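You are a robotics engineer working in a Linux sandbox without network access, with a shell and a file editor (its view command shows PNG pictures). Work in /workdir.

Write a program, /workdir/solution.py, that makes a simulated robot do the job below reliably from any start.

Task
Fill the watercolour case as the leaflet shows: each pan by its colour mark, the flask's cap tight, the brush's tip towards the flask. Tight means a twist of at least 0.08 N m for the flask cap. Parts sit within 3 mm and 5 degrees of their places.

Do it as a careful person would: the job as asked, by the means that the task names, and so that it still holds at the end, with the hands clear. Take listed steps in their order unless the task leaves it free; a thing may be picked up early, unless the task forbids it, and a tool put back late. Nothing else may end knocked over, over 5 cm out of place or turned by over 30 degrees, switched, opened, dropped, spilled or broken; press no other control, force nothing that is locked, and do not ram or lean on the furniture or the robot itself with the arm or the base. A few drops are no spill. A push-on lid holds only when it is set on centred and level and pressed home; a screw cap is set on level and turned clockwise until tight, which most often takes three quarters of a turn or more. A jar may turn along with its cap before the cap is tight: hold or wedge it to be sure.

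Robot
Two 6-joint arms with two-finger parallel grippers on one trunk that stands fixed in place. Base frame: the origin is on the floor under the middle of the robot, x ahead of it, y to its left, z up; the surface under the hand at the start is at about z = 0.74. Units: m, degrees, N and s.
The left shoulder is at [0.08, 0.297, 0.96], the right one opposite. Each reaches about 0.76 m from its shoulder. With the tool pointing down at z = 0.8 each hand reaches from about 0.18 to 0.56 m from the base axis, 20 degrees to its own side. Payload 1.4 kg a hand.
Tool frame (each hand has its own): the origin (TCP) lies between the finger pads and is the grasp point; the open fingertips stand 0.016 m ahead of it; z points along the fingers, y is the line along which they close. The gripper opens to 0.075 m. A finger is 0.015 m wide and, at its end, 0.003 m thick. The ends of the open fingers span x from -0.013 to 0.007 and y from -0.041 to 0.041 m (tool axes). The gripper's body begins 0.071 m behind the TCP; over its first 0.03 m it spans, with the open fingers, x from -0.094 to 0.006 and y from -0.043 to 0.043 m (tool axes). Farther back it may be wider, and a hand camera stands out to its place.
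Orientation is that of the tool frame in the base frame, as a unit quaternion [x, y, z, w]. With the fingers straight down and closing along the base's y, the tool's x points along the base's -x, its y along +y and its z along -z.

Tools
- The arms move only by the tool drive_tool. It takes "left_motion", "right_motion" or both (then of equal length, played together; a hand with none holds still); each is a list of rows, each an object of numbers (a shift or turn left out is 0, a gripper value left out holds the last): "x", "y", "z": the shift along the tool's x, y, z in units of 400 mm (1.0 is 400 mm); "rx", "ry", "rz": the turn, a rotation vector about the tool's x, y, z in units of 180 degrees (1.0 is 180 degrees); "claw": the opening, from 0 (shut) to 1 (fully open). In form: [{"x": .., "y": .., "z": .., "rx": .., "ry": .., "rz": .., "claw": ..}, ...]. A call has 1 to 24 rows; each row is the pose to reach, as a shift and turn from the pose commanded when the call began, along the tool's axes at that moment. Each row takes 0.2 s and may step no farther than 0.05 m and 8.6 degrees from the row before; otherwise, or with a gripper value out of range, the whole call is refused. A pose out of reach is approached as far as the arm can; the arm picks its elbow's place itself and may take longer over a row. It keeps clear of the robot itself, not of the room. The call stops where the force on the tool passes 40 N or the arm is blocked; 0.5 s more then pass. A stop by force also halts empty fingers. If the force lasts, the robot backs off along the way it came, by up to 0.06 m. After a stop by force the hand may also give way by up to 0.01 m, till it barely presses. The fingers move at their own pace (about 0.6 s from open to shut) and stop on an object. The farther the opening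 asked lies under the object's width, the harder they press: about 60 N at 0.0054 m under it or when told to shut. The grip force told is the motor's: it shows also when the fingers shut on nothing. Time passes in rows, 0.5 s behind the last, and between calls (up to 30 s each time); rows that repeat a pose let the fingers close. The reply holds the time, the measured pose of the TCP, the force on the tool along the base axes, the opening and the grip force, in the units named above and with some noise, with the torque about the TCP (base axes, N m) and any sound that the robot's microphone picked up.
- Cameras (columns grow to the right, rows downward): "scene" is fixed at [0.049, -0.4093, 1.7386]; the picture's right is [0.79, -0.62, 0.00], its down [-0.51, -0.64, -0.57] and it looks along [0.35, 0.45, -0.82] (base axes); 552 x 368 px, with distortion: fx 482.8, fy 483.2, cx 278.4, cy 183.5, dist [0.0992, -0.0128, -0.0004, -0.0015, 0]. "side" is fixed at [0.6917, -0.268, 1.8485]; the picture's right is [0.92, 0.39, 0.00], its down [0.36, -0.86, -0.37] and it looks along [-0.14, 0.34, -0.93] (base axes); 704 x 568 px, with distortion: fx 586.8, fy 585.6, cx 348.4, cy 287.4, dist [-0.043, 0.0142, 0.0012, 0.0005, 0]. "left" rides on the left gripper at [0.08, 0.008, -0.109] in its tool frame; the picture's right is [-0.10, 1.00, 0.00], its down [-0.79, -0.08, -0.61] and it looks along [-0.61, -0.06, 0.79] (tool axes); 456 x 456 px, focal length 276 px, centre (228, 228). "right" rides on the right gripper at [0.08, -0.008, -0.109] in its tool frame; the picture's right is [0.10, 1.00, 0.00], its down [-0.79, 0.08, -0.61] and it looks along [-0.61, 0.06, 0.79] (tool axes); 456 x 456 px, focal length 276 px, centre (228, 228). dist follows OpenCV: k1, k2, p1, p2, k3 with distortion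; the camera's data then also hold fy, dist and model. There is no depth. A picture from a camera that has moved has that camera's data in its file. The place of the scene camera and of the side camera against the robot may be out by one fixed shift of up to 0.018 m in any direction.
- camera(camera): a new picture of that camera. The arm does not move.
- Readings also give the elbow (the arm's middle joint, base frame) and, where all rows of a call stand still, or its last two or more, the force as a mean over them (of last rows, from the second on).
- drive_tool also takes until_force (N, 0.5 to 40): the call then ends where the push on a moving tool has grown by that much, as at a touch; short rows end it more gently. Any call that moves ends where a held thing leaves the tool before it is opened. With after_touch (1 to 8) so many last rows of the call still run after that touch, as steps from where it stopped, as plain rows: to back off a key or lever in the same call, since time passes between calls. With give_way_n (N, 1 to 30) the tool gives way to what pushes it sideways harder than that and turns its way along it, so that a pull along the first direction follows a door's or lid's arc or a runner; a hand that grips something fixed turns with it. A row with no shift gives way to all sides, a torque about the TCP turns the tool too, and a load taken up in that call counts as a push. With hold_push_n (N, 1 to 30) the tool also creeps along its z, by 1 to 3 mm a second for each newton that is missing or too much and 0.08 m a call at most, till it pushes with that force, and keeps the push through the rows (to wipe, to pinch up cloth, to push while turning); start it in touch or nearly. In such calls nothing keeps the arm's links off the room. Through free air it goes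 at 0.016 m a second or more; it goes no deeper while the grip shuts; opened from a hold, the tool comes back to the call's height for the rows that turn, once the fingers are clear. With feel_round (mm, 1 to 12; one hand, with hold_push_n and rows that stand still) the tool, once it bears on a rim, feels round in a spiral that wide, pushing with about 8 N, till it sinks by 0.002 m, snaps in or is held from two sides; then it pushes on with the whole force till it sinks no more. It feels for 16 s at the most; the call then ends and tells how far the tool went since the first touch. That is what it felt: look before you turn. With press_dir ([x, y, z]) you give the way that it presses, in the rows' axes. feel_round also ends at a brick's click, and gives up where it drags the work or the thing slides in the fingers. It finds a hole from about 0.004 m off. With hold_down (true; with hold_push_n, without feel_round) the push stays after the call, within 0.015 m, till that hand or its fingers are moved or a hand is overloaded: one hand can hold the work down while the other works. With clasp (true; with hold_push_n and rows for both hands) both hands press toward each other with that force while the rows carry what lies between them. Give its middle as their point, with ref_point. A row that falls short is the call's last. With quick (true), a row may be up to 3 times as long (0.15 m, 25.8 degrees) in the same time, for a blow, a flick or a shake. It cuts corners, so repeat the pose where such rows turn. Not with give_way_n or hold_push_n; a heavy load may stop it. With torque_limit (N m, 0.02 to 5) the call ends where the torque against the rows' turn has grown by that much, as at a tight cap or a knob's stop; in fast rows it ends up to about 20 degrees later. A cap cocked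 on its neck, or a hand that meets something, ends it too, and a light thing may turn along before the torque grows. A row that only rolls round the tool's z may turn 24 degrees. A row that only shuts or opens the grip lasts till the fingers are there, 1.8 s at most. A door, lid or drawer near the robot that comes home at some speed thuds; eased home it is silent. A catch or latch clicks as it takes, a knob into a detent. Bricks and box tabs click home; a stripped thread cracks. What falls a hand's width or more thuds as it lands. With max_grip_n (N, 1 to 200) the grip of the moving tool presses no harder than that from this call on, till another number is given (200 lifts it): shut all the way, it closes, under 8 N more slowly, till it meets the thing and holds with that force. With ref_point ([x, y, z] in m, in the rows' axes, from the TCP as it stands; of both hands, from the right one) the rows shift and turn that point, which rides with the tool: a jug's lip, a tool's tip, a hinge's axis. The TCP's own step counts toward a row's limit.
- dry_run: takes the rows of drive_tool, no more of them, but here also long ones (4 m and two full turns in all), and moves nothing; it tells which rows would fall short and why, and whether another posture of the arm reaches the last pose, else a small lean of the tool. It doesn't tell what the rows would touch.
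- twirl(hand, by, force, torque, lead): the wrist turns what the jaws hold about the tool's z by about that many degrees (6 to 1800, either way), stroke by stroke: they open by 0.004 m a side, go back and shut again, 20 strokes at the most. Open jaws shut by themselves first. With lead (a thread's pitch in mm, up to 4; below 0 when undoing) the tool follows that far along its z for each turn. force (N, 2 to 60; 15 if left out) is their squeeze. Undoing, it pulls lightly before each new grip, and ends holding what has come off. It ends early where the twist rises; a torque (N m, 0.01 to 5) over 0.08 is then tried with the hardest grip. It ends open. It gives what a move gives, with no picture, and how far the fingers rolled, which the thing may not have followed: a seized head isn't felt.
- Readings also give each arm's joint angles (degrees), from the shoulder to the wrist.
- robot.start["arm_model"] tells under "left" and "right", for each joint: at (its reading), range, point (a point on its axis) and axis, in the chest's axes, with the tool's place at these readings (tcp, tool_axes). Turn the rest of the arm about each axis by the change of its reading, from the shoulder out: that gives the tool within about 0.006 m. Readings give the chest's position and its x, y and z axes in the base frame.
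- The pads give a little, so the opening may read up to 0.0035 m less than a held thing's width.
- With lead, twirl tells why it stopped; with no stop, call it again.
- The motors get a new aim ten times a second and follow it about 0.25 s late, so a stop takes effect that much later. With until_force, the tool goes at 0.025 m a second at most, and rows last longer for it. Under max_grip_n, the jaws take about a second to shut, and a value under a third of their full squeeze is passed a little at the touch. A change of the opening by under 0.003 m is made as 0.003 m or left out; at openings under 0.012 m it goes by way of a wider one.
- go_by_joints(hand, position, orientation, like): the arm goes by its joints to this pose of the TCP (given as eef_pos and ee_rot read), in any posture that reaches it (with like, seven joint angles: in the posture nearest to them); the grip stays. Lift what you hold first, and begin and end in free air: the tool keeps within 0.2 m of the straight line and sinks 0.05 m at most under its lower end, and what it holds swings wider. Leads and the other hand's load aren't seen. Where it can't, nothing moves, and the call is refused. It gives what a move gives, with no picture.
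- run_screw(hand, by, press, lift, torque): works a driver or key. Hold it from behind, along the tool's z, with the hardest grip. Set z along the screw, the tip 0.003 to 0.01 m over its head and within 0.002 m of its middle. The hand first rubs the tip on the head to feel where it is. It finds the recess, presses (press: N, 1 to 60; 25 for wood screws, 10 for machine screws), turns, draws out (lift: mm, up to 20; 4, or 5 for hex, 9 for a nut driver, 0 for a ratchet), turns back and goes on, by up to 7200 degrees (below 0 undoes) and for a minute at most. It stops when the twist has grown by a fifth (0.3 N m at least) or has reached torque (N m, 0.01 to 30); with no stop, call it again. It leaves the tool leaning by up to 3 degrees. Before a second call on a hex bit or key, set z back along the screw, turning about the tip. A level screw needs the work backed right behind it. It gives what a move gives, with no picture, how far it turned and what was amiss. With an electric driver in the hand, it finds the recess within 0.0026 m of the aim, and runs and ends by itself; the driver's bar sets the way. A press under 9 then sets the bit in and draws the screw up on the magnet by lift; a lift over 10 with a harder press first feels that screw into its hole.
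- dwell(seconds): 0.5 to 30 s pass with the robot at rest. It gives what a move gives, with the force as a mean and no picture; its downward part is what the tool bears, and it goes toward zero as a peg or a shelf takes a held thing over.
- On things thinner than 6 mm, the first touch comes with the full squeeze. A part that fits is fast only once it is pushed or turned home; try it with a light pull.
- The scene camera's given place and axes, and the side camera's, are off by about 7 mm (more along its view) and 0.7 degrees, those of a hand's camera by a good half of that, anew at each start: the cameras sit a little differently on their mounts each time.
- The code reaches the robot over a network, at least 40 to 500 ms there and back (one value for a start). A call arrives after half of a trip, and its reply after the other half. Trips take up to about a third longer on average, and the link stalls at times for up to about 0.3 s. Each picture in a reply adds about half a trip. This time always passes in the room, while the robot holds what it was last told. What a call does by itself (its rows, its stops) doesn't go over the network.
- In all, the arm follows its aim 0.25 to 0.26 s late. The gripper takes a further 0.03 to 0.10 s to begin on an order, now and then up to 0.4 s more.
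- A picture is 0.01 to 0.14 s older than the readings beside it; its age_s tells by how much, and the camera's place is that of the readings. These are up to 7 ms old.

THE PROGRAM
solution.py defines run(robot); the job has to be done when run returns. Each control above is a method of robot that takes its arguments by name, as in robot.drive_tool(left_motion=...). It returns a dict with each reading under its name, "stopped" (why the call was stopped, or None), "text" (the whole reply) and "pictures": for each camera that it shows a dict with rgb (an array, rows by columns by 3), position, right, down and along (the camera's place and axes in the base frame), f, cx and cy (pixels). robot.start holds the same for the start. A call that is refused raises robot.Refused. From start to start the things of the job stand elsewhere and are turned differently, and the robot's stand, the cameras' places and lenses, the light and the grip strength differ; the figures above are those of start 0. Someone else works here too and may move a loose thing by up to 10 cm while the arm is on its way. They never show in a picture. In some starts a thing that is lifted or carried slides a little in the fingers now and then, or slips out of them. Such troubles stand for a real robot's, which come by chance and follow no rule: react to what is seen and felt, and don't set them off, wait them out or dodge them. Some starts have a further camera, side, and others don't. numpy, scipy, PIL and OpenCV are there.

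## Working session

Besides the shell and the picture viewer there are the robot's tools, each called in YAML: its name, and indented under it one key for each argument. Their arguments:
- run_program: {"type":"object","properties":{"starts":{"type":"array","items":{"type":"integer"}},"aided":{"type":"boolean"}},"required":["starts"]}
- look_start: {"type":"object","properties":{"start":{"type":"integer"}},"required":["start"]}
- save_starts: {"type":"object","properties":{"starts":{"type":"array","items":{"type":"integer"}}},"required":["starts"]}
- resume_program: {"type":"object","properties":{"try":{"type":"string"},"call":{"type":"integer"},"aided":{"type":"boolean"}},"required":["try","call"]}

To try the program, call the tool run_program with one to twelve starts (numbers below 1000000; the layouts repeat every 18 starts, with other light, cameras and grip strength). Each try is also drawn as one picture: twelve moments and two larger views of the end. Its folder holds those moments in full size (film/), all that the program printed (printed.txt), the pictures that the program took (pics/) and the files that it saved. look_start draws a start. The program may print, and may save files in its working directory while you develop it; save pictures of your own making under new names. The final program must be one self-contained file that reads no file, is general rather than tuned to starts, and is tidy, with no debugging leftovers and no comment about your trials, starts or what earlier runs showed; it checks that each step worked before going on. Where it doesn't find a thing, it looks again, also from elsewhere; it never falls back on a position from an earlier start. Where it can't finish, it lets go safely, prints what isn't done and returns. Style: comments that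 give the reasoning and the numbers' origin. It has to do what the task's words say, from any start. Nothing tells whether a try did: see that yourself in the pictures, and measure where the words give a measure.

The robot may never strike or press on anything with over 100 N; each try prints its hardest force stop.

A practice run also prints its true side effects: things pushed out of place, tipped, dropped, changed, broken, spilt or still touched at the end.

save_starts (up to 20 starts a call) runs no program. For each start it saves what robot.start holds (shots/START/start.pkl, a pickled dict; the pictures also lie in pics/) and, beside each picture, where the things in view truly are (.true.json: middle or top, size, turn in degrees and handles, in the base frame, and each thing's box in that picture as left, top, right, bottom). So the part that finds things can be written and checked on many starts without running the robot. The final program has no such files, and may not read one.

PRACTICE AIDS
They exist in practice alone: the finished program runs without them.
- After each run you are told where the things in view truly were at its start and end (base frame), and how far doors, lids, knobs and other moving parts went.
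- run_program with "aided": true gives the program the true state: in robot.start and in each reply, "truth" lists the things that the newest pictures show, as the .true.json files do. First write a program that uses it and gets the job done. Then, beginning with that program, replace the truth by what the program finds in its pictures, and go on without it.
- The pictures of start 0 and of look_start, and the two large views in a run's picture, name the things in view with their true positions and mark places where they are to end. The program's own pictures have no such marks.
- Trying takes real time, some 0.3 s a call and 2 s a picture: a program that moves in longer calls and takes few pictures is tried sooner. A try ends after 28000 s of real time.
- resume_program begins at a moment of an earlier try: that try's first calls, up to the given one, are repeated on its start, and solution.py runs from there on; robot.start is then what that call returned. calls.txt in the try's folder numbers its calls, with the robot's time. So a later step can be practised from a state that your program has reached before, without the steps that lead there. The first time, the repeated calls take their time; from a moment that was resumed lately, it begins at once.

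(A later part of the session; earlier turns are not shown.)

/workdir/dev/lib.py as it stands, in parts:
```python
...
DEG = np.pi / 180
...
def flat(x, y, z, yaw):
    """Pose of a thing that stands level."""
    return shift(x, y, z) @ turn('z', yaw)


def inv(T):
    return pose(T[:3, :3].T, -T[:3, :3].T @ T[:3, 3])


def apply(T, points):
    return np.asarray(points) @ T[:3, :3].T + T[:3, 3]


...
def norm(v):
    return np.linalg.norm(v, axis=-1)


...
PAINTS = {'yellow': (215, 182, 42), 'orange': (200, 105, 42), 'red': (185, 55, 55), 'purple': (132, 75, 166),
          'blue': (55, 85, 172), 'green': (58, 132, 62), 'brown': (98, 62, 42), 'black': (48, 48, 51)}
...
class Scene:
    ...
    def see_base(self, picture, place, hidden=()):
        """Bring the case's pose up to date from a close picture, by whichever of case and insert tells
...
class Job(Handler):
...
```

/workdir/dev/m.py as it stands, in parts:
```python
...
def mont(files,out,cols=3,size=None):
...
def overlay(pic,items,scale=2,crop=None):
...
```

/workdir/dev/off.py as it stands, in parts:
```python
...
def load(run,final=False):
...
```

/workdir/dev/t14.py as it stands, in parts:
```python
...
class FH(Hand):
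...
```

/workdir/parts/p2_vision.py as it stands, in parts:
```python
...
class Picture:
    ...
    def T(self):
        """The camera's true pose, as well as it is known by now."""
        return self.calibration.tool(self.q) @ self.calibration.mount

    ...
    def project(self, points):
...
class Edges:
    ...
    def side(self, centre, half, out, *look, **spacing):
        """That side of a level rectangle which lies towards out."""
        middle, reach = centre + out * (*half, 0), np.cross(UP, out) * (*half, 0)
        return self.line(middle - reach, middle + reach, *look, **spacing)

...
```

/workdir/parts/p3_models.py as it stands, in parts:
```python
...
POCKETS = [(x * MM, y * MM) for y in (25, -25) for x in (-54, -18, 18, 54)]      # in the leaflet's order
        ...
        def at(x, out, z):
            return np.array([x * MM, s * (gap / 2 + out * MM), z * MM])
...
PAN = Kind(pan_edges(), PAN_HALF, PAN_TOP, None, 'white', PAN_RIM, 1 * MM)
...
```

```bash
cd /workdir; cat parts/p7_job.py parts/p8_steps.py; cat dev/hooks.py dev/x3.py dev/x4.py dev/build.sh
```

```text
# ---------------------------------------------------------------- handling

class Handler(Planner):
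    """Taking, carrying and setting down loose things, and dragging the big ones."""

    HOVER = 0.045          # from this far above a grasp the thing shows whole, ahead of the fingertips

    def settle(self, hand, T, tolerance=1.5 * MM, tries=3):
        """Friction leaves the tool a little off; what is missing is added to the command."""
        for _ in range(tries):
            miss = T[:3, 3] - hand.pose[:3, 3]
            if norm(miss) < tolerance or norm(miss) > 0.012:
                break
            hand.drive([shift(*0.8 * miss) @ hand.command] * 2)
        return norm(T[:3, 3] - hand.pose[:3, 3])

    def close_on(self, hold):
        """From above the thing, go down and shut the fingers. True if they hold its width."""
        hand, T = hold.hand, self.at[hold.name] @ hold.taken
        if hand.move(hand.lifted(T, 0.022), T, speed=0.05):
            self.settle(hand, T)
            hand.fingers(0)
            if self.holds(hold):
                # The pads square the thing up and centre it; in their own plane it stays as it stood.
                off = to_vec(inv(T) @ hand.pose) * (1, 0, 1, 0, 1, 0)
                hold.grasp = hold.grasp @ from_vec(off)
                return True
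        self.let_go(hold)
        return False

    @staticmethod
    def holds(hold):
        """The pads give, so that the opening reads up to 3.5 mm under the width."""
        return -4 * MM < hold.hand.gap - hold.width < 2.5 * MM

    def let_go(self, hold):
        hold.hand.fingers(hold.opening)
        hold.hand.rise(self.HOVER, 0.05)

    def pick(self, name, choose):
        """Take the thing in the way that choose() gives, after a last look at it; None if there is no way."""
        for _ in range(6):
            hold = choose() if name in self.at else None
            if hold is None:
                return None
            hand, before = hold.hand, self.at[name]
            wide = [gap for gap in hold.width + np.array([22, 16, 11]) * MM
                    if self.clearance(before @ hold.taken, gap, name) > 3 * MM]
            self.use(hand)
            hand.travel(hand.lifted(before @ hold.taken, self.HOVER), gap=(*wide, hold.opening)[0])
            picture = hand.look()
            if not (self.see_askew(picture, name) if before[2, 3] > TABLE + 0.009 and KINDS[name] is not BRUSH else
                    self.see(picture, name, 0.02, 12 * DEG) or self.see(picture, name, 0.13, np.pi) or self.search(hand, name)):
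                return None
            change = inv(before) @ self.at[name]
            if norm(change[:2, 3]) > 0.02 or abs(yaw_of(change)) > 12 * DEG or norm(hand.pose[:2, 3] - before[:2, 3]) > 0.08:
                continue
            if self.close_on(hold):
                hand.rise(0.025, 0.05)
                if self.holds(hold) and self.see_held(hold, hand.look()):
                    return hold
                self.set_down(hold, before)
        return None

    def see_held(self, hold, picture):
        """Measure how the thing sits in the fingers. It can slide and swing between them, but hardly sideways."""
        across = abs(hold.grasp[:3, 1])
        sigma = np.r_[(2 - 1.6 * across) * (1, 1, 0.6) * MM, (0.5 + across) * DEG]
        T = inv(hold.hand.calibration.mount) @ inv(hold.grasp)
        T, unroll = (facing(T), inv(facing(T)) @ T) if hold.kind is BRUSH else (T, np.eye(4))
        slides = [shift(*hold.grasp[:3, :3] @ (x, 0, z)) for x, z in np.array([(0, 0), (4, 0), (-4, 0), (0, 4), (0, -4)]) * MM]
        fits = [fit_edges(picture, hold.kind.edges, T @ slid, sigma, (5, 3, 1.5, 1.5), T) for slid in slides]
        fit = max(fits, key=lambda fit: fit.count)
        if fit.share > 0.4 and fit.count >= 12:
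            hold.grasp = inv(hold.hand.calibration.mount @ fit.T @ unroll)
            self.at[hold.name] = hold.pose
            return fit
        return None

    def carry(self, hold, goal):
        """To the goal, just high enough to clear what lies under the way: should it slip, it won't fall far."""
        hand, T = hold.hand, goal @ hold.grasp
        way = np.array([level(step @ inv(hold.grasp)) for step in [hand.pose] + hand.route(T, 0)])
        tops = [at[2, 3] + max(centre[2] + half[2] for centre, half in KINDS[name].solids) for name, at in self.at.items()
                if name != hold.name and room(way, hold.kind.half, apply(at, KINDS[name].footprint)).min() < 0.03]
        hand.travel(T, max(tops + [TABLE + PAN_TOP]) + 0.016 + T[2, 3] - goal[2, 3])
        self.at[hold.name] = hold.pose
        return self.holds(hold)

    def set_down(self, hold, spot):
        """Put the thing on the table, pressing a little so that it surely stands."""
        hand, T = hold.hand, spot @ hold.grasp
        hand.move(hand.lifted(T, 0.01), shift(z=-2 * MM) @ T, speed=0.04)
        self.at[hold.name] = flat(*hold.pose[:2, 3], spot[2, 3], yaw_of(hold.pose))
        self.let_go(hold)

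    def set_aside(self, name, keep_off=(), for_grasp=False):
        """Move the thing to a free spot, one from which it goes well into the case if for_grasp."""
        def choose():
            spots, costs = self.free_spots(name, list(keep_off))
            costs = costs + np.minimum(self.ease(name, spots), np.inf if for_grasp else 4) * (1.0 if for_grasp else 0.3)
            best = np.argsort(costs)[:150]
            return self.plan(name, spots[best], False, costs[best]) if len(best) else None

        if KINDS[name] is INSERT and (hold := choose()):
            self.make_room(name, hold.goal[None])
        hold = self.pick(name, choose)
        if hold and self.carry(hold, shift(z=0.02) @ hold.goal):
            self.set_down(hold, hold.goal)
            return True
        return False

    def make_room(self, name, poses):
        """Set aside the small things that this one would meet in those poses."""
        swept = [apply(T, KINDS[name].footprint) for T in (*poses[:-1:4], poses[-1])]
        return all([self.set_aside(other, swept) for other in self.blockers(name, poses, 0.02) if KINDS[other] in self.SMALL])

    def bring_case(self):
        """Drag the empty or part-filled case to where both arms reach into it. True if it was moved."""
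        moved = False
        for _ in range(8):
            way, blockers = self.case_route()
            if way is None:
                break
            if blockers:
                self.make_room('case', way)
                if self.blockers('case', way, 0.012):
                    continue
            hold, way = self.case_handle(way)
            if hold is None:
                break
            hand = hold.hand
            if not self.view_case(hand) or norm(to_vec(inv(way[0]) @ self.at['case']) * (1, 1, 0, 0, 0, 0.15)) > 0.025:
                continue
            hand.travel(hand.lifted(self.at['case'] @ hold.taken, self.HOVER), gap=hold.opening)
            if self.see_base(hand.look(), shift(*hold.taken[:3, 3])) and self.close_on(hold):
                grip = inv(self.at['case']) @ hand.pose
                hand.follow([flat(*T[:2, 3], self.at['case'][2, 3], yaw_of(T)) @ grip for T in way[1:]])
                self.set_case(hand.pose @ inv(grip))
                self.case_moves, moved = self.case_moves + 1, True
                self.let_go(hold)
            self.view_case(hand)
        return moved

    def pull_insert(self):
        """Hook the shut fingers into a pocket and draw the insert along the table, towards the arm."""
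        hand = self.nearer('insert')
        for _ in range(3):
            now = self.at['insert']
            inward = np.arctan2(*(ARM_BASE[hand.side][:2] - now[:2, 3])[::-1])
            length = max(0.06, norm(ARM_BASE[hand.side][:2] - now[:2, 3]) - 0.5)
            ways = [(abs(angle) / 40, slide(now, shift(*apply(turn('z', inward + angle * DEG), (length / np.cos(angle * DEG), 0, 0))) @ now))
                    for angle in range(-40, 41, 10)]
            way = min(ways, key=lambda way: way[0] + self.toll(self.blockers('insert', way[1], 0.02)))[1]
            self.make_room('insert', way)
            pull = way[-1, :3, 3] - now[:3, 3]
            options = []
            for pocket, swing, lean in itertools.product(POCKETS, range(-90, 91, 30), range(0, 46, 5)):
                tips = apply(now, (*pocket, 2.5 * MM))
                T = shift(*tips) @ turn('z', hand.azimuth(tips)) @ turn('y', -lean * DEG) @ tool_pose((0, 0, 0), swing * DEG)
                T = shift(z=TIP_HALF * np.sin(lean * DEG)) @ T @ shift(z=-FINGERTIP)
                arm = tips - now[:3, 3]          # pulled ahead of its middle, the insert trails without turning
                cost = strain(hand, T) + strain(hand, shift(*pull) @ T) + (lean / 30) ** 2 + 4 * (1 - unit(arm) @ unit(pull))
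                options.append((cost, T))
            T = next((T for cost, T in sorted(options, key=lambda option: option[0])
                      if np.isfinite(cost) and self.clearance(T, 0.0, None) > 1.5 * MM), None)
            if T is None:
                return False
            self.use(hand)
            hand.travel(hand.lifted(T, self.HOVER), gap=0)
            if not (self.see(hand.look(), 'insert', 0.025, 12 * DEG)):
                if not self.search(hand, 'insert'):
                    return False
                continue
            T = self.at['insert'] @ inv(now) @ T
            hand.move(hand.lifted(T, 0.02), T, speed=0.05)
            self.settle(hand, T)
            hand.move(shift(*pull) @ T, speed=0.05)
            hand.rise(self.HOVER, 0.05)
            self.at['insert'] = shift(*pull) @ self.at['insert']
            return self.search(hand, 'insert')
        return False


# ---------------------------------------------------------------- the job

class Job(Handler):
    # How far above its place each kind first meets the case: pins, pocket, socket, neck and cradles.
    ENTRY = {INSERT: 11.6 * MM, PAN: PLATE, FLASK: SOCKET_TOP - FLOOR, CAP: FLASK_TOP - CAP_SEAT, BRUSH: 6 * MM}

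    def aim(self, hold, place, height):
        """Bring the held thing that far above its place, by pictures that show both."""
        hand = hold.hand
        for _ in range(4):
            picture = hand.look()
            self.see_held(hold, picture)
            self.at[hold.name] = hold.pose
            if not self.see_base(picture, place):
                hand.rise(0.06)
                if not self.see_case(hand.look()):
                    return False
            T = shift(z=height) @ self.at['case'] @ place @ hold.grasp
            off = norm(to_vec(inv(T) @ hand.pose) * np.repeat((1, 0.1), 3))
            if off < 7 * MM:
                return True
            if hand.margin(T) < 0.5 * DEG:
                return False
            if off > 0.02:
                self.carry(hold, T @ inv(hold.grasp))
            else:
                hand.move(T, speed=0.05)
        return False

    def above(self, hold, goal):
        """How far the held thing is above the goal."""
        return hold.pose[2, 3] - goal[2, 3]

    def lower(self, hold, goal):
        """Straight down into the place."""
        hand, T = hold.hand, goal @ hold.grasp
        over = shift(z=self.ENTRY[hold.kind] + 3 * MM) @ T
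        hand.move(over, speed=0.04)
        self.settle(hand, over, 1 * MM)
        hand.move(shift(z=-3 * MM) @ T, speed=0.03)
        return self.above(hold, goal) < 2.5 * MM

    def tip_in(self, hold, goal):
        """A square foot has 0.5 mm of play, less than the arm can aim. So it is tilted till one corner is
        3 mm lower than the next, that corner is dipped in well clear of the walls and slid against them."""
        hand, kind, ways = hold.hand, hold.kind, []
        rim = shift(z=self.ENTRY[kind]) @ goal
        for sx, sy in itertools.product((1, -1), repeat=2):
            corner = shift(*kind.half * (sx, sy))
            tilt = np.array([0, 0, 0, *(1.5 * MM / kind.half[::-1] * (-sy, sx)), 0])

            def held(out, depth, share):
                return rim @ corner @ shift(out * sx, out * sy, -depth) @ from_vec(share * tilt) @ inv(corner)

            way = [held(-2 * MM, -6 * MM, 1), held(-2 * MM, 4 * MM, 1), held(2.5 * MM, 4.5 * MM, 1),
                   held(1.5 * MM, self.ENTRY[kind] + 1.5 * MM, 0)]
            tools = np.array(way) @ hold.grasp
            gap = min(self.clearance(T, hold.width, hold.name) for T in (tools[1], between(tools[1], tools[2], 0.5)))
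            if kind is PAN:
                gap = min(gap, self.distances(apply(way[0], kind.footprint), hold.name).min())
            ways.append((strain(hand, tools).max() + max(0, 4 * MM - gap) / MM, tools))
        tools = min(ways, key=lambda way: way[0])[1]
        hand.move(shift(z=8 * MM) @ tools[0], tools[0], speed=0.04)
        self.settle(hand, tools[0])
        hand.move(tools[1], speed=0.025)
        hand.move(tools[2], speed=0.012)
        hand.move(tools[3], speed=0.04)
        return self.above(hold, goal) < 2.5 * MM

    def check(self, hand, name):
        """Look whether the thing sits in its place, and note where it is."""
        self.placed.discard(name)
        picture = hand.look()
        if not (self.see_base(picture, self.places[name]) and self.see_askew(picture, name)):
            return False
        off = inv(self.at['case'] @ self.places[name]) @ self.at[name]
        if norm(off[:2, 3]) < 2 * MM and abs(off[2, 3]) < 2 * MM and tilt_of(off) < 4 * DEG:
            self.placed.add(name)
        self.off = off
        return name in self.placed

    def put_in(self, hold):
        hand, place = hold.hand, inv(self.at['case']) @ hold.goal
        height = self.ENTRY[hold.kind] + 18 * MM
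        if not self.carry(hold, shift(z=height) @ hold.goal):
            return False
        for _ in range(3):
            if not self.aim(hold, place, height):
                return False
            goal = self.at['case'] @ place
            if (self.tip_in if hold.kind in (PAN, FLASK) else self.lower)(hold, goal):
                break
            hand.move(shift(z=height) @ goal @ hold.grasp, speed=0.05)
        else:
            return False
        self.let_go(hold)
        self.at[hold.name] = goal
        return self.check(hand, hold.name)

    def install(self, name):
        hold = self.pick(name, lambda: self.plan(name, self.at['case'] @ self.variants(name), True))
        return bool(hold) and self.put_in(hold)


# ======== dev hooks
import pickle, time, sys, json, glob, types
np.set_printoptions(linewidth=200, suppress=True, precision=1)
MD = np.repeat((1e3, 1 / DEG), 3)
PICS = []; STATES = {}; CALLS = [0]; DEPTH = [0]; LAST = {}
class Counted:
    def __init__(self, robot): self.r = robot; self.Refused = robot.Refused; self.start = robot.start
    def __getattr__(self, name):
        f = getattr(self.r, name)
        def g(**k):
            r = f(**k); CALLS[0] += 1
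            if r.get('truth'): LAST['truth'] = r['truth']
            if r.get('t'): LAST['t'] = r['t']
            if r.get('stopped'): say('STOPPED', name, r['stopped'])
            if name in ('twirl',): say(r['text'].split('left_eef')[0], r['text'].split('chest axes')[-1][60:])
            return r
        return g
def say(*a): print(f"{CALLS[0]:4d} " + ' ' * DEPTH[0] + ' '.join(str(x) for x in a))
def fp(T): return f'({T[0,3]*1e3:.1f},{T[1,3]*1e3:.1f},{T[2,3]*1e3-740:.1f},{yaw_of(T)/DEG:.1f})'
def fmt(x):
    if isinstance(x, Hold): return f'<{x.name} {x.hand.side} w{x.width*1e3:.0f} lean{np.degrees(np.arccos(np.clip(-x.taken[2,2],-1,1))):.0f} c{x.cost:.1f} gap{x.hand.gap*1e3:.1f}>'
    if isinstance(x, Hand): return x.side
    if isinstance(x, Picture): return f'p{x.number}'
    if isinstance(x, Fit): return f'fit{x.count}/{x.share:.2f}'
    if isinstance(x, np.ndarray): return fp(x) if x.shape == (4, 4) else (f'way{len(x)}{fp(x[-1])}' if x.ndim == 3 else str(x))
    if isinstance(x, (float, np.floating)): return f'{x*1e3:.1f}m'
    if isinstance(x, (list, tuple)): return '[' + ','.join(fmt(y) for y in x[:6] if not (isinstance(y, np.ndarray) and y.ndim == 2 and y.shape != (4, 4))) + ']'
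    if callable(x): return ''
    return str(x)
def trace(cls, name, enter=False, after=None):
    f = getattr(cls, name)
    def g(self, *a, **k):
        if enter: say('>', name, *map(fmt, a)); DEPTH[0] += 1
        old = a[0].grasp if name == 'see_held' else None
        try: r = f(self, *a, **k)
        finally:
            if enter: DEPTH[0] -= 1
        extra = to_vec(a[0].grasp @ inv(old)) * MD if old is not None else (after(self, a, r) if after else '')
        say('<' if enter else '', name, *([] if enter else map(fmt, a)), '=', fmt(r), extra)
        return r
    setattr(cls, name, g)
_look = Hand.look
def _logged_look(self):
    p = _look(self)
    PICS.append(p); p.number = len(PICS) - 1; p.gap = self.gap; p.values = self.calibration.values; p.fingers = bool(self.calibration.fingers)
    p.at = dict(LAST['job'].at) if 'job' in LAST else None; p.placed = set(LAST['job'].placed) if 'job' in LAST else None; p.truth = LAST.pop('truth', None); p.mask = p.clear.copy()
    return p
Hand.look = _logged_look
def checkpoint(job, tag):
    rs = [h.robot for h in job.hands]
    for h in job.hands: h.robot = None; h.reply = {k: v for k, v in h.reply.items() if k not in ('pictures', 'truth')}
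    STATES[CALLS[0]] = pickle.dumps(dict(job=plain(job), calls=CALLS[0]))
    for h, r in zip(job.hands, rs): h.robot = r
    say('CHECKPOINT', tag)
def plain(o):
    if isinstance(o, (Scene, Hand, Calibration, Fit)): return ('OBJ', type(o).__name__, {k: plain(v) for k, v in o.__dict__.items() if k != 'robot'})
    if isinstance(o, list): return [plain(x) for x in o]
    if isinstance(o, tuple): return tuple(plain(x) for x in o)
    return o
def unplain(o):
    if isinstance(o, tuple) and len(o) == 3 and isinstance(o[0], str) and o[0] == 'OBJ':
        x = object.__new__(globals()['Job' if o[1] in ('Handler', 'Job') and 'Job' in globals() else o[1]]); x.__dict__.update({k: unplain(v) for k, v in o[2].items()}); return x
    if isinstance(o, list): return [unplain(x) for x in o]
    if isinstance(o, tuple): return tuple(unplain(x) for x in o)
    return o
def restore(robot, run, call):
    D = pickle.loads(pickle.load(open(glob.glob(f'/workdir/runs/{run}*/states.pkl')[0], 'rb'))[call])
    job = unplain(D['job']); CALLS[0] = call
    for h in job.hands: h.robot = robot
    job.robot = robot; LAST['job'] = job
    return job
def dump(extra=None):
    pickle.dump(STATES, open('states.pkl', 'wb'))
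    pickle.dump(dict(extra=extra, pics=[dict(rgb=p.raw, given=p.given, q=p.q, side=p.calibration.side, gap=p.gap, clear=np.packbits(p.mask), at=p.at, placed=p.placed, truth=p.truth,
        values=p.values, gain=p.calibration.gain, fingers=p.fingers, mount=p.calibration.given_mount) for p in PICS]), open('log.pkl', 'wb'))
def cal(job):
    for h in job.hands:
        c = h.calibration
        say(h.side, bool(c.fingers), len(c.views), 'off', c.values[:6] / DEG, 'mount', c.values[6:12] * MD, round(c.values[12] * 1e3, 1), 'rms', (c.misses * MD).std(0) if hasattr(c, 'misses') else None)
def true_of(name):
    t = PICS[-1].truth
    if not t: return ''
    t = t['things'] if isinstance(t, dict) else t
    at = LAST['job'].at.get(name)
    t = [x for x in t if x['name'].endswith('pan' if name in PAINTS else name)]
    if not t or at is None: return ''
    x = min(t, key=lambda x: norm(np.array(x['centre'][:2]) - at[:2, 3]))
    return f"true({x['centre'][0]*1e3:.0f},{x['centre'][1]*1e3:.0f},{x['foot_top_z'][0]*1e3-740:.0f},{x['yaw']:.0f},t{x['tilt']})"
for n in ('pick', 'set_aside', 'bring_case', 'pull_insert', 'search'): trace(Handler, n, True)
for n in ('see_held', 'close_on', 'case_route', 'carry'): trace(Handler, n)
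trace(Handler, 'settle', after=lambda s, a, r: (a[0].pose[:3, 3] - a[1][:3, 3]) * 1e3)
trace(Handler, 'see', after=lambda s, a, r: fp(s.at[a[1]]) + true_of(a[1]))
trace(Handler, 'see_base', after=lambda s, a, r: fp(s.at['case']) + true_of('case'))
trace(Handler, 'view_case', after=lambda s, a, r: fp(s.at['case']) + true_of('case'))
trace(Handler, 'calibrate', after=lambda s, a, r: cal(s))
trace(Handler, 'survey', after=lambda s, a, r: {k: fp(T) for k, T in s.at.items()})
for n in ('install', 'put_in'): trace(Job, n, True)
trace(Job, 'aim')
trace(Job, 'lower', after=lambda s, a, r: to_vec(inv(a[1]) @ a[0].pose) * MD)
trace(Job, 'tip_in', after=lambda s, a, r: to_vec(inv(a[1]) @ a[0].pose) * MD)
trace(Job, 'check', after=lambda s, a, r: f"{to_vec(s.__dict__.pop('off', np.eye(4))) * MD} {true_of(a[1])}")
trace(Job, 'see_askew')
def run(robot):
    robot = Counted(robot)
    try:
        job = LAST['job'] = Handler(robot)
        job.survey(); checkpoint(job, 'survey')
        job.bring_case(); checkpoint(job, 'case')
        job.calibrate(4); checkpoint(job, 'cal')
        if not job.plan('insert', job.at['case'] @ job.variants('insert'), True):
            job.pull_insert(); checkpoint(job, 'pulled')
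        say(fmt(job.plan('insert', job.at['case'] @ job.variants('insert'), True)), time.process_time())
    finally: dump()
def run(robot):
    robot = Counted(robot)
    try:
        job = restore(robot, '017', 156)
        for name in list(PAINTS):
            for k in range(3):
                if job.install(name): break
            else: break
            checkpoint(job, name)
    finally: dump()
cd /workdir/parts; cat p[0-9]*.py > /workdir/dev/lib.py
if [ -n "$1" ]; then cat /workdir/dev/lib.py /workdir/dev/hooks.py /workdir/dev/$1 > /workdir/solution.py; fi
```

View /workdir/start0/pics/000_side.png

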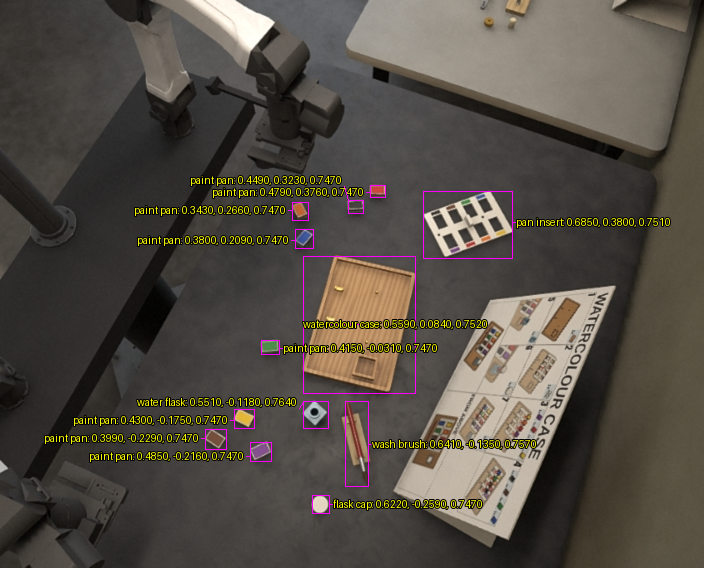

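```bash
cd /workdir; python -c "
import json
d=json.load(open('shots/0/pics/000_side.true.json')) if __import__('os').path.exists('shots/0/pics/000_side.true.json') else None
print(json.dumps(d)[:5000])
"; ls shots/0 shots/0/pics; cat dev/off.py dev/m.py dev/lay.py dev/t14.py dev/ed.py; tail -40 runs/019*/printed.txt | cut -c1-220
```

```text
{"time_s": 0.0, "things": [{"name": "watercolour case", "centre": [0.559, 0.084, 0.752], "size": [0.25, 0.17, 0.024], "yaw": -81.0, "tilt": 0, "foot_top_z": [0.74, 0.764], "box": [303, 256, 415, 393]}, {"name": "pan insert", "centre": [0.685, 0.38, 0.751], "size": [0.16, 0.108, 0.022], "yaw": -135.0, "tilt": 0, "foot_top_z": [0.74, 0.762], "box": [423, 191, 512, 258]}, {"name": "paint pan", "centre": [0.43, -0.175, 0.747], "size": [0.021, 0.032, 0.015], "yaw": -92.0, "tilt": 0, "foot_top_z": [0.74, 0.755], "box": [234, 409, 254, 428]}, {"name": "paint pan", "centre": [0.343, 0.266, 0.747], "size": [0.021, 0.032, 0.015], "yaw": -132.0, "tilt": 0, "foot_top_z": [0.74, 0.755], "box": [292, 202, 308, 220]}, {"name": "paint pan", "centre": [0.479, 0.376, 0.747], "size": [0.021, 0.032, 0.015], "yaw": 111.0, "tilt": 0, "foot_top_z": [0.74, 0.755], "box": [370, 185, 385, 197]}, {"name": "paint pan", "centre": [0.485, -0.216, 0.747], "size": [0.021, 0.032, 0.015], "yaw": 139.0, "tilt": 0, "foot_top_z": [0.74, 0.755], "box": [250, 442, 271, 461]}, {"name": "paint pan", "centre": [0.38, 0.209, 0.747], "size": [0.021, 0.032, 0.015], "yaw": 167.0, "tilt": 0, "foot_top_z": [0.74, 0.755], "box": [295, 229, 313, 248]}, {"name": "paint pan", "centre": [0.415, -0.031, 0.747], "size": [0.021, 0.032, 0.015], "yaw": 119.0, "tilt": 0, "foot_top_z": [0.74, 0.755], "box": [261, 340, 279, 354]}, {"name": "paint pan", "centre": [0.399, -0.229, 0.747], "size":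 [0.021, 0.032, 0.015], "yaw": 82.0, "tilt": 0, "foot_top_z": [0.74, 0.755], "box": [205, 429, 226, 449]}, {"name": "paint pan", "centre": [0.449, 0.323, 0.747], "size": [0.021, 0.032, 0.015], "yaw": 117.0, "tilt": 0, "foot_top_z": [0.74, 0.755], "box": [348, 200, 363, 213]}, {"name": "water flask", "centre": [0.551, -0.118, 0.764], "size": [0.032, 0.032, 0.048], "yaw": 71.0, "tilt": 0, "foot_top_z": [0.74, 0.788], "box": [303, 401, 328, 428]}, {"name": "wash brush", "centre": [0.641, -0.135, 0.757], "size": [0.155, 0.01, 0.01], "yaw": -53.0, "tilt": 0, "foot_top_z": [0.752, 0.762], "box": [345, 401, 368, 486]}, {"name": "flask cap", "centre": [0.622, -0.259, 0.747], "size": [0.029, 0.029, 0.014], "yaw": 102.0, "tilt": 0, "foot_top_z": [0.74, 0.754], "box": [312, 495, 329, 513]}]}
shots/0:
pics
start.pkl

shots/0/pics:
000_left.json
000_left.png
000_left.true.json
000_right.json
000_right.png
000_right.true.json
000_scene.json
000_scene.png
000_scene.true.json
000_side.json
000_side.png
000_side.true.json
from lib import *
import pickle,m,time,glob
np.set_printoptions(linewidth=200,suppress=True,precision=2)
MD=np.repeat((1e3,1/DEG),3)
def load(run,final=False):
    f=glob.glob(f'/workdir/runs/{run}*/log.pkl')[0]
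    D=pickle.load(open(f,'rb')); out=[]
    last={e['side']:e['values'] for e in D['pics']}
    for k,e in enumerate(D['pics']):
        c=Calibration(e['side'],e['mount']); c.values=last[e['side']] if final else e['values']; c.fingers=final or e.get('fingers'); c.gain=e.get('gain',np.ones(3))
        G=e['given']; p=Picture(dict(rgb=e['rgb'],right=G[:3,0],down=G[:3,1],along=G[:3,2],position=G[:3,3],f=276.2,cx=228,cy=228),c)
        p.clear=np.unpackbits(e['clear']).reshape(456,456).copy(); p.gap=e['gap']; p.number=k; p.at=e.get('at'); p.placed=e.get('placed'); p.truth=e.get('truth'); out.append(p)
    return out,D['extra']
def show(ps,items=None,scale=.75,cols=5,crop=(0,0,456,320),gain=1.3,out='/tmp/v.png'):
    ims=[]
    for k,p in enumerate(ps):
        im=m.overlay(p,items[k] if items else [],scale,crop); im=np.clip(im*float(gain),0,255).astype(np.uint8)
        cv2.putText(im,str(p.number),(4,16),0,.5,(0,255,255),1); ims.append(im)
    m.mont(ims,out,cols)
import cv2,numpy as np,sys
def mont(files,out,cols=3,size=None):
    ims=[cv2.imread(f) if isinstance(f,str) else f for f in files]
    if size: ims=[cv2.resize(i,size,interpolation=cv2.INTER_AREA) for i in ims]
    h=max(i.shape[0] for i in ims); w=max(i.shape[1] for i in ims)
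    rows=(len(ims)+cols-1)//cols
    M=np.zeros((rows*h,cols*w,3),np.uint8)
    for k,i in enumerate(ims):
        r,c=divmod(k,cols); M[r*h:r*h+i.shape[0],c*w:c*w+i.shape[1]]=i
    cv2.imwrite(out,M)
def logmont(path,out='/tmp/v.png',sel=None,cols=4,scale=1.0):
    import pickle
    L=pickle.load(open(path,'rb')); ims=[]
    for k,e in enumerate(L):
        if sel is not None and k not in sel: continue
        t,c,r=e[:3]
        im=r['pictures'][c]['rgb'][...,::-1].copy()
        s=scale*456/im.shape[1]
        im=cv2.resize(im,None,fx=s,fy=s,interpolation=cv2.INTER_CUBIC if s>1 else cv2.INTER_AREA)
        cv2.putText(im,f'{k} {t}',(4,16),0,.5,(0,255,255),1); ims.append(im)
    mont(ims,out,cols)
def overlay(pic,items,scale=2,crop=None):
    import lib
    im=np.clip(pic.rgb,0,255).astype(np.uint8)[...,::-1].copy()
    im[pic.clear==0]=(im[pic.clear==0]*.6+np.array([40,0,40])).astype(np.uint8)
    im=cv2.resize(im,None,fx=scale,fy=scale,interpolation=cv2.INTER_CUBIC)
    for model,T,col in items:
        e=model; idx,px,n=lib.edge_pixels(pic,T,e)
        for u in px: cv2.circle(im,tuple(np.rint(((u+.5)*scale-.5)*8).astype(int)),6,col,-1,cv2.LINE_AA,3)
    if crop is not None:
        x0,y0,x1,y1=[int(v*scale) for v in crop]; im=im[max(y0,0):y1,max(x0,0):x1]
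    return im
def lm(path,out='/tmp/v.png',sel=None,cols=4,scale=1.0,gain=1.0,crop=None):
    import pickle
    L=pickle.load(open(path,'rb')); ims=[]
    for k,e in enumerate(L):
        if sel is not None and k not in sel: continue
        im=np.clip(e['pic']['rgb'][...,::-1]*float(gain),0,255).astype(np.uint8)
        s=scale*456/im.shape[1]
        if crop: im=im[crop[1]:crop[3],crop[0]:crop[2]]
        im=cv2.resize(im,None,fx=s,fy=s,interpolation=cv2.INTER_CUBIC if s>1 else cv2.INTER_AREA)
        cv2.putText(im,f"{k} {e['tag']}",(4,16),0,.5,(0,255,255),1); ims.append(im)
    mont(ims,out,cols)
import json,pickle
from lib import *
def things(s):
    out={}
    for c in ('side','scene'):
        try: ts=json.load(open(f'/workdir/shots/{s}/pics/000_{c}.true.json'))['things']
        except FileNotFoundError: continue
        for t in ts: out[(t['name'],tuple(t['centre']))]=t
    return list(out.values())
if __name__=='__main__':
    for s in range(18):
        th=things(s)
        print(s,' '.join(f"{t['name'].split()[-1]}({t['centre'][0]*1e3:.0f},{t['centre'][1]*1e3:.0f},{t['yaw']:.0f})" for t in th if t['name']!='paint pan'),'|',' '.join(f"({t['centre'][0]*1e3:.0f},{t['centre'][1]*1e3:.0f})" for t in th if t['name']=='paint pan'))
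from off import *
import lay,sys
class FH(Hand):
    def __init__(s,side):
        s.side=side; s.outward=1 if side=='left' else -1; s.calibration=Calibration(side,np.eye(4))
def fake(s,cls=Planner):
    import lib
    H=lib.Hand; lib.Hand=lambda r,side: FH(side); p=cls(None); lib.Hand=H
    pans=iter(PAINTS)
    for t in lay.things(s):
        n=t['name'].split()[-1]
        if n=='rest': continue
        if n=='pan': n=next(pans)
        p.at[n]=flat(*t['centre'][:2],TABLE+(.017 if n=='brush' else 0),t['yaw']*DEG)
    p.at['rest']=p.at['brush']; return p
def f(T): return f'({T[0,3]*1e3:.0f},{T[1,3]*1e3:.0f},{yaw_of(T)/DEG:.0f})'
def lean(T): return np.degrees(np.arccos(-T[2,2]))
if __name__=='__main__':
  for s in range(18):
    p=fake(s); t=time.time(); way,bl=p.case_route(); dt=time.time()-t
    h,w=p.case_handle(way)
    out=f'{s} {f(way[0])}->{f(way[-1])} {dt:.1f}s wc {p.work_cost(way[-1:])[0]:.1f} {bl} drag {h.hand.side[0]} {len(w)}/{len(way)} l{lean(h.taken):.0f} |'
    p.set_case(way[-1])
    for n in p.places:
        if n in bl: out+=' '+n[:3]+':-'
        else:
            h=p.plan(n,p.at['case']@p.variants(n),True)
            out+=f' {n[:3]}:'+(f'{h.hand.side[0]}{lean(h.taken):.0f}/{h.cost:.0f}' if h else 'X')
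        p.placed.add(n); p.set_case(way[-1])
    print(out)
def sub(f,*pairs):
    f=f if f.startswith('/') else '/workdir/parts/'+f
    s=open(f).read()
    for a,b in zip(pairs[::2],pairs[1::2]):
        assert a in s,(f,a); s=s.replace(a,b)
    open(f,'w').write(s)
def cut(f,a,b,new):
    f=f if f.startswith('/') else '/workdir/parts/'+f
    s=open(f).read(); i=s.index(a); j=s.index(b,i) if b else len(s)
    open(f,'w').write(s[:i]+new+s[j:])
 401    see_askew p51 black = fit44/0.54 
 402    settle left (412.7,3.6,54.2,-135.3) = 0.9m [-0.5  0.6 -0.4]
 405    close_on <black left w21 lean0 c0.0 gap28.1> = False 
 407    see_askew p52 black = fit75/0.72 
 408    settle left (412.2,-1.0,45.5,-114.5) = 71.7m [ 57.2 -41.1  13.2]
 409   STOPPED drive_tool stopped in row 1 (left hand): the force on the tool passed its limit at 40 N (the readings are from after the stop); the commanded pose is now the measured one
 412    close_on <black left w21 lean0 c0.0 gap26.7> = False 
 416    see_askew p53 black = fit50/0.94 
 420    settle right (424.0,-1.0,45.6,31.3) = 1.5m [-0.3 -0.4 -1.4]
 423    close_on <black right w21 lean10 c0.2 gap28.1> = False 
 427    see_askew p54 black = fit74/0.90 
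 431    settle left (420.7,5.3,32.7,-110.4) = 1.2m [-0.7 -0.8  0.4]
 434    close_on <black left w21 lean0 c0.0 gap27.8> = False 
 436    see_askew p55 black = fit78/0.95 
 439    settle left (420.3,3.4,33.3,38.3) = 1.5m [-0.8 -0.4  1.2]
 440    close_on <black left w21 lean5 c0.1 gap20.0> = True 
 442    see_held <black left w21 lean5 c0.1 gap20.0> p56 = fit27/1.00 [-0.  -1.6 -0.4 -1.3  0.  -0. ]
 442  < pick = <black left w21 lean5 c0.1 gap20.0> 
 442  > put_in <black left w21 lean5 c0.1 gap20.0>
 443    carry <black left w21 lean5 c0.1 gap20.0> (414.8,1.1,35.7,-49.9) = True 
 444    see_held <black left w21 lean5 c0.1 gap20.0> p57 = fit27/1.00 [ 0.   0.1 -0.2 -0.2 -0.   0. ]
 444    see_base p57 (24.0,-7.0,-727.6,0.0) = False (404.6,24.0,-0.7,-49.9)true(448,-1,0,-50,t0)
 447    carry <black left w21 lean5 c0.1 gap20.0> (444.8,-24.2,36.4,-50.2) = True 
 448    see_held <black left w21 lean5 c0.1 gap20.0> p59 = fit27/1.00 [-0.   0.2 -0.3  0.  -0.1  0.1]
 448    see_base p59 (24.0,-7.0,-727.6,0.0) = True (434.7,-2.1,-1.4,-50.8)true(448,-1,0,-50,t0)
 448    aim <black left w21 lean5 c0.1 gap20.0> (24.0,-7.0,-727.6,0.0) 24.0m = True 
 452    settle left (441.1,-26.2,46.8,-49.0) = 2.9m [-0.7  0.4  2.8]
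 455    tip_in <black left w21 lean5 c0.1 gap20.0> (444.4,-25.1,11.0,-50.8) = False [ 3.1  1.2 16.   0.3 -1.5 -0.2]
 457    see_held <black left w21 lean5 c0.1 gap20.0> p60 = fit26/0.96 [ 0.   0.2 -0.3  0.   0.   0. ]
 457    see_base p60 (24.0,-7.0,-727.6,0.0) = True (435.4,-2.1,-1.7,-49.9)true(448,-1,0,-50,t0)
 457    aim <black left w21 lean5 c0.1 gap20.0> (24.0,-7.0,-727.6,0.0) 24.0m = True 
 461    settle left (442.4,-26.0,46.3,-47.9) = 3.4m [-0.6  0.6  3.3]
 464    tip_in <black left w21 lean5 c0.1 gap20.0> (445.6,-25.0,10.7,-49.9) = False [ 3.5  1.4 16.5  0.4 -1.6  0.1]
 466    see_held <black left w21 lean5 c0.1 gap20.0> p61 = fit27/1.00 [-0.   0.2 -0.3  0.  -0.   0. ]
 466    see_base p61 (24.0,-7.0,-727.6,0.0) = True (435.7,-2.7,-1.5,-49.9)true(448,-1,0,-50,t0)
 466    aim <black left w21 lean5 c0.1 gap20.0> (24.0,-7.0,-727.6,0.0) 24.0m = True 
 470    settle left (442.8,-26.5,46.2,-47.8) = 3.5m [ 0.1 -0.1  3.5]
 473    tip_in <black left w21 lean5 c0.1 gap20.0> (445.8,-25.5,10.9,-49.9) = False [ 4.4  1.7 16.5  0.5 -1.9 -0.1]
 474  < put_in = False 
 474 < install = False 
```

```bash
cd /workdir; sh dev/build.sh; cat > dev/t15.py <<'EOF'
from off import *
import t14,sys
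def job_for(p):
    import lib
    H=lib.Hand; lib.Hand=lambda r,side: t14.FH(side); j=Job(None); lib.Hand=H
    j.at=dict(p.at); j.placed=set(p.placed); return j
def tr(p):
    t=p.truth; t=t['things'] if isinstance(t,dict) else t; return t
for run in sys.argv[1:]:
    ps,_=load(run)
    for p in ps:
        if not p.truth or not p.at: continue
        t=tr(p); ins=[x for x in t if x['name']=='pan insert']
        if not ins: continue
        I=flat(*ins[0]['centre'][:2],ins[0]['foot_top_z'][0],ins[0]['yaw']*DEG)
        rows=[]
        for x in t:
            if x['name']!='paint pan': continue
            l=apply(inv(I),np.array(x['centre']))
            k=np.argmin(norm(np.array(POCKETS)-l[:2]))
            if norm(np.array(POCKETS[k])-l[:2])<.01 and l[2]<.018: rows.append(f"{list(PAINTS)[k]}:z{(l[2]-.0075)*1e3:.0f},t{x['tilt']}")
        print(run,p.number,p.calibration.side[0],f'gap{p.gap*1e3:.0f} h{(p.T[2,3]-.74)*1e3:.0f}',rows)
EOF
cd dev; python t15.py 018 019 | cut -c1-200
```

```text
018 0 l gap43 h183 ['yellow:z3,t12', 'orange:z3,t12']
018 1 l gap20 h160 ['yellow:z3,t12', 'orange:z3,t12']
018 2 l gap20 h175 ['yellow:z3,t12', 'orange:z3,t12']
018 3 l gap28 h168 ['yellow:z3,t12', 'orange:z3,t12', 'red:z3,t12']
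018 4 r gap43 h159 ['yellow:z3,t12', 'orange:z3,t12', 'red:z3,t12']
018 5 r gap20 h135 ['yellow:z3,t12', 'orange:z3,t12', 'red:z3,t12']
018 6 r gap20 h150 ['yellow:z3,t12', 'orange:z3,t12', 'red:z3,t12']
019 0 r gap43 h141 []
019 1 r gap20 h124 []
019 2 r gap20 h138 []
019 3 r gap20 h138 []
019 4 r gap28 h156 ['yellow:z-0,t0']
019 5 l gap43 h166 ['yellow:z-0,t0']
019 6 l gap20 h174 []
019 7 l gap20 h176 []
019 8 l gap20 h170 []
019 9 l gap28 h194 ['yellow:z-0,t0']
019 10 l gap43 h182 ['yellow:z-0,t0']
019 11 l gap20 h163 ['yellow:z-0,t0']
019 12 l gap20 h171 ['yellow:z-0,t0']
019 13 l gap28 h193 ['yellow:z-0,t0', 'orange:z-0,t0']
019 14 l gap43 h182 ['yellow:z-0,t0', 'orange:z-0,t0']
019 15 l gap20 h160 ['yellow:z-0,t0', 'orange:z-0,t0']
019 16 l gap20 h169 ['yellow:z-0,t0', 'orange:z-0,t0']
019 17 l gap28 h193 ['yellow:z-0,t0', 'orange:z-0,t0', 'red:z-0,t0']
019 18 r gap43 h151 ['yellow:z-0,t0', 'orange:z-0,t0', 'red:z-0,t0']
019 19 r gap20 h129 ['yellow:z-0,t0', 'orange:z-0,t0', 'red:z-0,t0']
019 20 r gap20 h142 ['yellow:z-0,t0', 'orange:z-0,t0', 'red:z-0,t0']
019 21 r gap20 h140 ['yellow:z-0,t0', 'orange:z-0,t0', 'red:z-0,t0']
019 22 r gap28 h160 ['yellow:z-0,t0', 'orange:z-0,t0', 'red:z-0,t0', 'purple:z-0,t0']
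019 23 l gap32 h170 ['yellow:z-0,t0', 'orange:z-0,t0', 'red:z-0,t0', 'purple:z-0,t0']
019 24 l gap20 h165 ['yellow:z-0,t0', 'orange:z-0,t0', 'red:z-0,t0']
019 25 l gap20 h168 ['yellow:z-0,t0', 'orange:z-0,t0', 'red:z-0,t0']
019 26 l gap20 h161 ['yellow:z-0,t0', 'orange:z-0,t0', 'red:z-0,t0']
019 27 l gap20 h165 ['yellow:z-0,t0', 'orange:z-0,t0', 'red:z-0,t0']
019 28 l gap28 h187 ['yellow:z-0,t0', 'orange:z-0,t0', 'red:z-0,t0', 'purple:z-0,t0']
019 29 l gap43 h181 ['yellow:z-0,t0', 'orange:z-0,t0', 'red:z-0,t0', 'purple:z-0,t0']
019 30 l gap20 h160 ['yellow:z-0,t0', 'orange:z-0,t0', 'red:z-0,t0', 'purple:z-0,t0']
019 31 l gap20 h172 ['yellow:z-0,t0', 'orange:z-0,t0', 'red:z-0,t0', 'purple:z-0,t0']
019 32 l gap20 h171 ['yellow:z-0,t0', 'orange:z-0,t0', 'red:z-0,t0', 'purple:z-0,t0']
019 33 l gap28 h195 ['yellow:z-0,t0', 'orange:z-0,t0', 'red:z-0,t0', 'purple:z-0,t0', 'blue:z-0,t0']
019 34 l gap43 h197 ['yellow:z-0,t0', 'orange:z-0,t0', 'red:z-0,t0', 'purple:z-0,t0', 'blue:z-0,t0']
019 35 l gap20 h175 ['yellow:z-0,t0', 'orange:z-0,t0', 'red:z-0,t0', 'purple:z-0,t0', 'blue:z-0,t0']
019 36 l gap20 h184 ['yellow:z-0,t0', 'orange:z-0,t0', 'red:z-0,t0', 'purple:z-0,t0', 'blue:z-0,t0']
019 37 l gap20 h184 ['yellow:z-0,t0', 'orange:z-0,t0', 'red:z-0,t0', 'purple:z-0,t0', 'blue:z-0,t0']
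019 38 l gap28 h208 ['yellow:z-0,t0', 'orange:z-0,t0', 'red:z-0,t0', 'purple:z-0,t0', 'blue:z-0,t0', 'green:z-0,t0']
019 39 r gap54 h171 ['yellow:z-0,t0', 'orange:z-0,t0', 'red:z-0,t0', 'purple:z-0,t0', 'blue:z-0,t0', 'green:z-0,t0']
019 40 r gap31 h154 ['yellow:z-0,t0', 'orange:z-0,t0', 'red:z-0,t0', 'purple:z-0,t0', 'blue:z-0,t0', 'green:z-0,t0']
019 41 r gap31 h162 ['yellow:z-0,t0', 'orange:z-0,t0', 'red:z-0,t0', 'purple:z-0,t0', 'blue:z-0,t0', 'green:z-0,t0']
019 42 r gap31 h164 ['yellow:z-0,t0', 'orange:z-0,t0', 'red:z-0,t0', 'purple:z-0,t0', 'blue:z-0,t0', 'green:z-0,t0']
019 43 r gap39 h186 ['yellow:z-0,t0', 'orange:z-0,t0', 'red:z-0,t0', 'purple:z-0,t0', 'blue:z-0,t0', 'green:z-0,t0', 'brown:z-0,t0']
019 44 l gap43 h182 ['yellow:z-0,t0', 'orange:z-0,t0', 'red:z-0,t0', 'purple:z-0,t0', 'blue:z-0,t0', 'green:z-0,t0', 'brown:z-0,t0']
019 45 l gap20 h160 ['yellow:z-0,t0', 'orange:z-0,t0', 'red:z-0,t0', 'purple:z-0,t0', 'blue:z-0,t0', 'green:z-0,t0', 'brown:z-0,t0']
019 46 l gap20 h172 ['yellow:z-0,t0', 'orange:z-0,t0', 'red:z-0,t0', 'purple:z-0,t0', 'blue:z-0,t0', 'green:z-0,t0', 'brown:z-0,t0']
019 47 l gap20 h167 ['yellow:z-0,t0', 'orange:z-0,t0', 'red:z-0,t0', 'purple:z-0,t0', 'blue:z-0,t0', 'green:z-0,t0', 'brown:z-0,t0']
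019 48 l gap20 h168 ['yellow:z-0,t0', 'orange:z-0,t0', 'red:z-0,t0', 'purple:z-0,t0', 'blue:z-0,t0', 'green:z-0,t0', 'brown:z-0,t0']
019 49 l gap20 h168 ['yellow:z-0,t0', 'orange:z-0,t0', 'red:z-0,t0', 'purple:z-0,t0', 'blue:z-0,t0', 'green:z-0,t0', 'brown:z-0,t0']
019 50 l gap43 h215 ['yellow:z-0,t0', 'orange:z-0,t0', 'red:z-0,t0', 'purple:z-0,t0', 'blue:z-0,t0', 'green:z-0,t0', 'brown:z-0,t0', 'black:z-0,t0']
019 51 l gap43 h211 ['yellow:z-0,t0', 'orange:z-0,t0', 'red:z-0,t0', 'purple:z-0,t0', 'blue:z-0,t0', 'green:z-0,t0', 'brown:z-0,t0', 'black:z-0,t0']
019 52 l gap43 h207 ['yellow:z-0,t0', 'orange:z-0,t0', 'red:z-0,t0', 'purple:z-0,t0', 'blue:z-0,t0', 'green:z-0,t0', 'brown:z-0,t0', 'black:z-0,t0']
019 53 r gap43 h181 ['yellow:z-0,t0', 'orange:z-0,t0', 'red:z-0,t0', 'purple:z-0,t0', 'blue:z-0,t0', 'green:z-0,t0', 'brown:z-0,t0', 'black:z-0,t0']
019 54 l gap43 h204 ['yellow:z-0,t0', 'orange:z-0,t0', 'red:z-0,t0', 'purple:z-0,t0', 'blue:z-0,t0', 'green:z-0,t0', 'brown:z-0,t0', 'black:z-0,t0']
019 55 l gap37 h184 ['yellow:z-0,t0', 'orange:z-0,t0', 'red:z-0,t0', 'purple:z-0,t0', 'blue:z-0,t0', 'green:z-0,t0', 'brown:z-0,t0', 'black:z-0,t0']
019 56 l gap20 h168 ['yellow:z-0,t0', 'orange:z-0,t0', 'red:z-0,t0', 'purple:z-0,t0', 'blue:z-0,t0', 'green:z-0,t0', 'black:z-0,t0']
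019 57 l gap20 h167 ['yellow:z-0,t0', 'orange:z-0,t0', 'red:z-0,t0', 'purple:z-0,t0', 'blue:z-0,t0', 'green:z-0,t0', 'black:z-0,t0']
019 58 l gap20 h226 ['yellow:z-0,t0', 'orange:z-0,t0', 'red:z-0,t0', 'purple:z-0,t0', 'blue:z-0,t0', 'green:z-0,t0', 'black:z-0,t0']
019 59 l gap20 h167 ['yellow:z-0,t0', 'orange:z-0,t0', 'red:z-0,t0', 'purple:z-0,t0', 'blue:z-0,t0', 'green:z-0,t0', 'black:z-0,t0']
019 60 l gap20 h173 ['yellow:z-0,t0', 'orange:z-0,t0', 'red:z-0,t0', 'purple:z-0,t0', 'blue:z-0,t0', 'green:z-0,t0', 'black:z-0,t0']
019 61 l gap20 h170 ['yellow:z-0,t0', 'orange:z-0,t0', 'red:z-0,t0', 'purple:z-0,t0', 'blue:z-0,t0', 'green:z-0,t0', 'black:z-0,t0']
```

```bash
cd /workdir/dev; cat > t16.py <<'EOF'
from off import *
import t14,sys
def job_for(p):
    import lib
    H=lib.Hand; lib.Hand=lambda r,side: t14.FH(side); j=Job(None); lib.Hand=H
    j.at=dict(p.at); j.placed=set(p.placed); return j
if __name__=='__main__':
  ps,_=load('019'); qs,_=load('018')
  sel=[(qs[3],'red'),(ps[4],'yellow'),(ps[13],'orange'),(ps[17],'red'),(ps[22],'purple'),(ps[33],'blue'),(ps[38],'green'),(ps[43],'brown')]
  ims=[]
  for p,n in sel:
    j=job_for(p); j.see_base(p,j.places[n]); T=inv(p.T)@j.at['case']@j.places[n]
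    u=p.project(T[:3,3]+0); x,y=int(u[0]),int(u[1])-10
    ims.append(m.overlay(p,[(PAN.edges,T,(0,255,0))],3,(x-50,y-45,x+50,y+45)))
  m.mont(ims,'/tmp/v.png',4)
EOF
python t16.py
```

```text
(no output)
```

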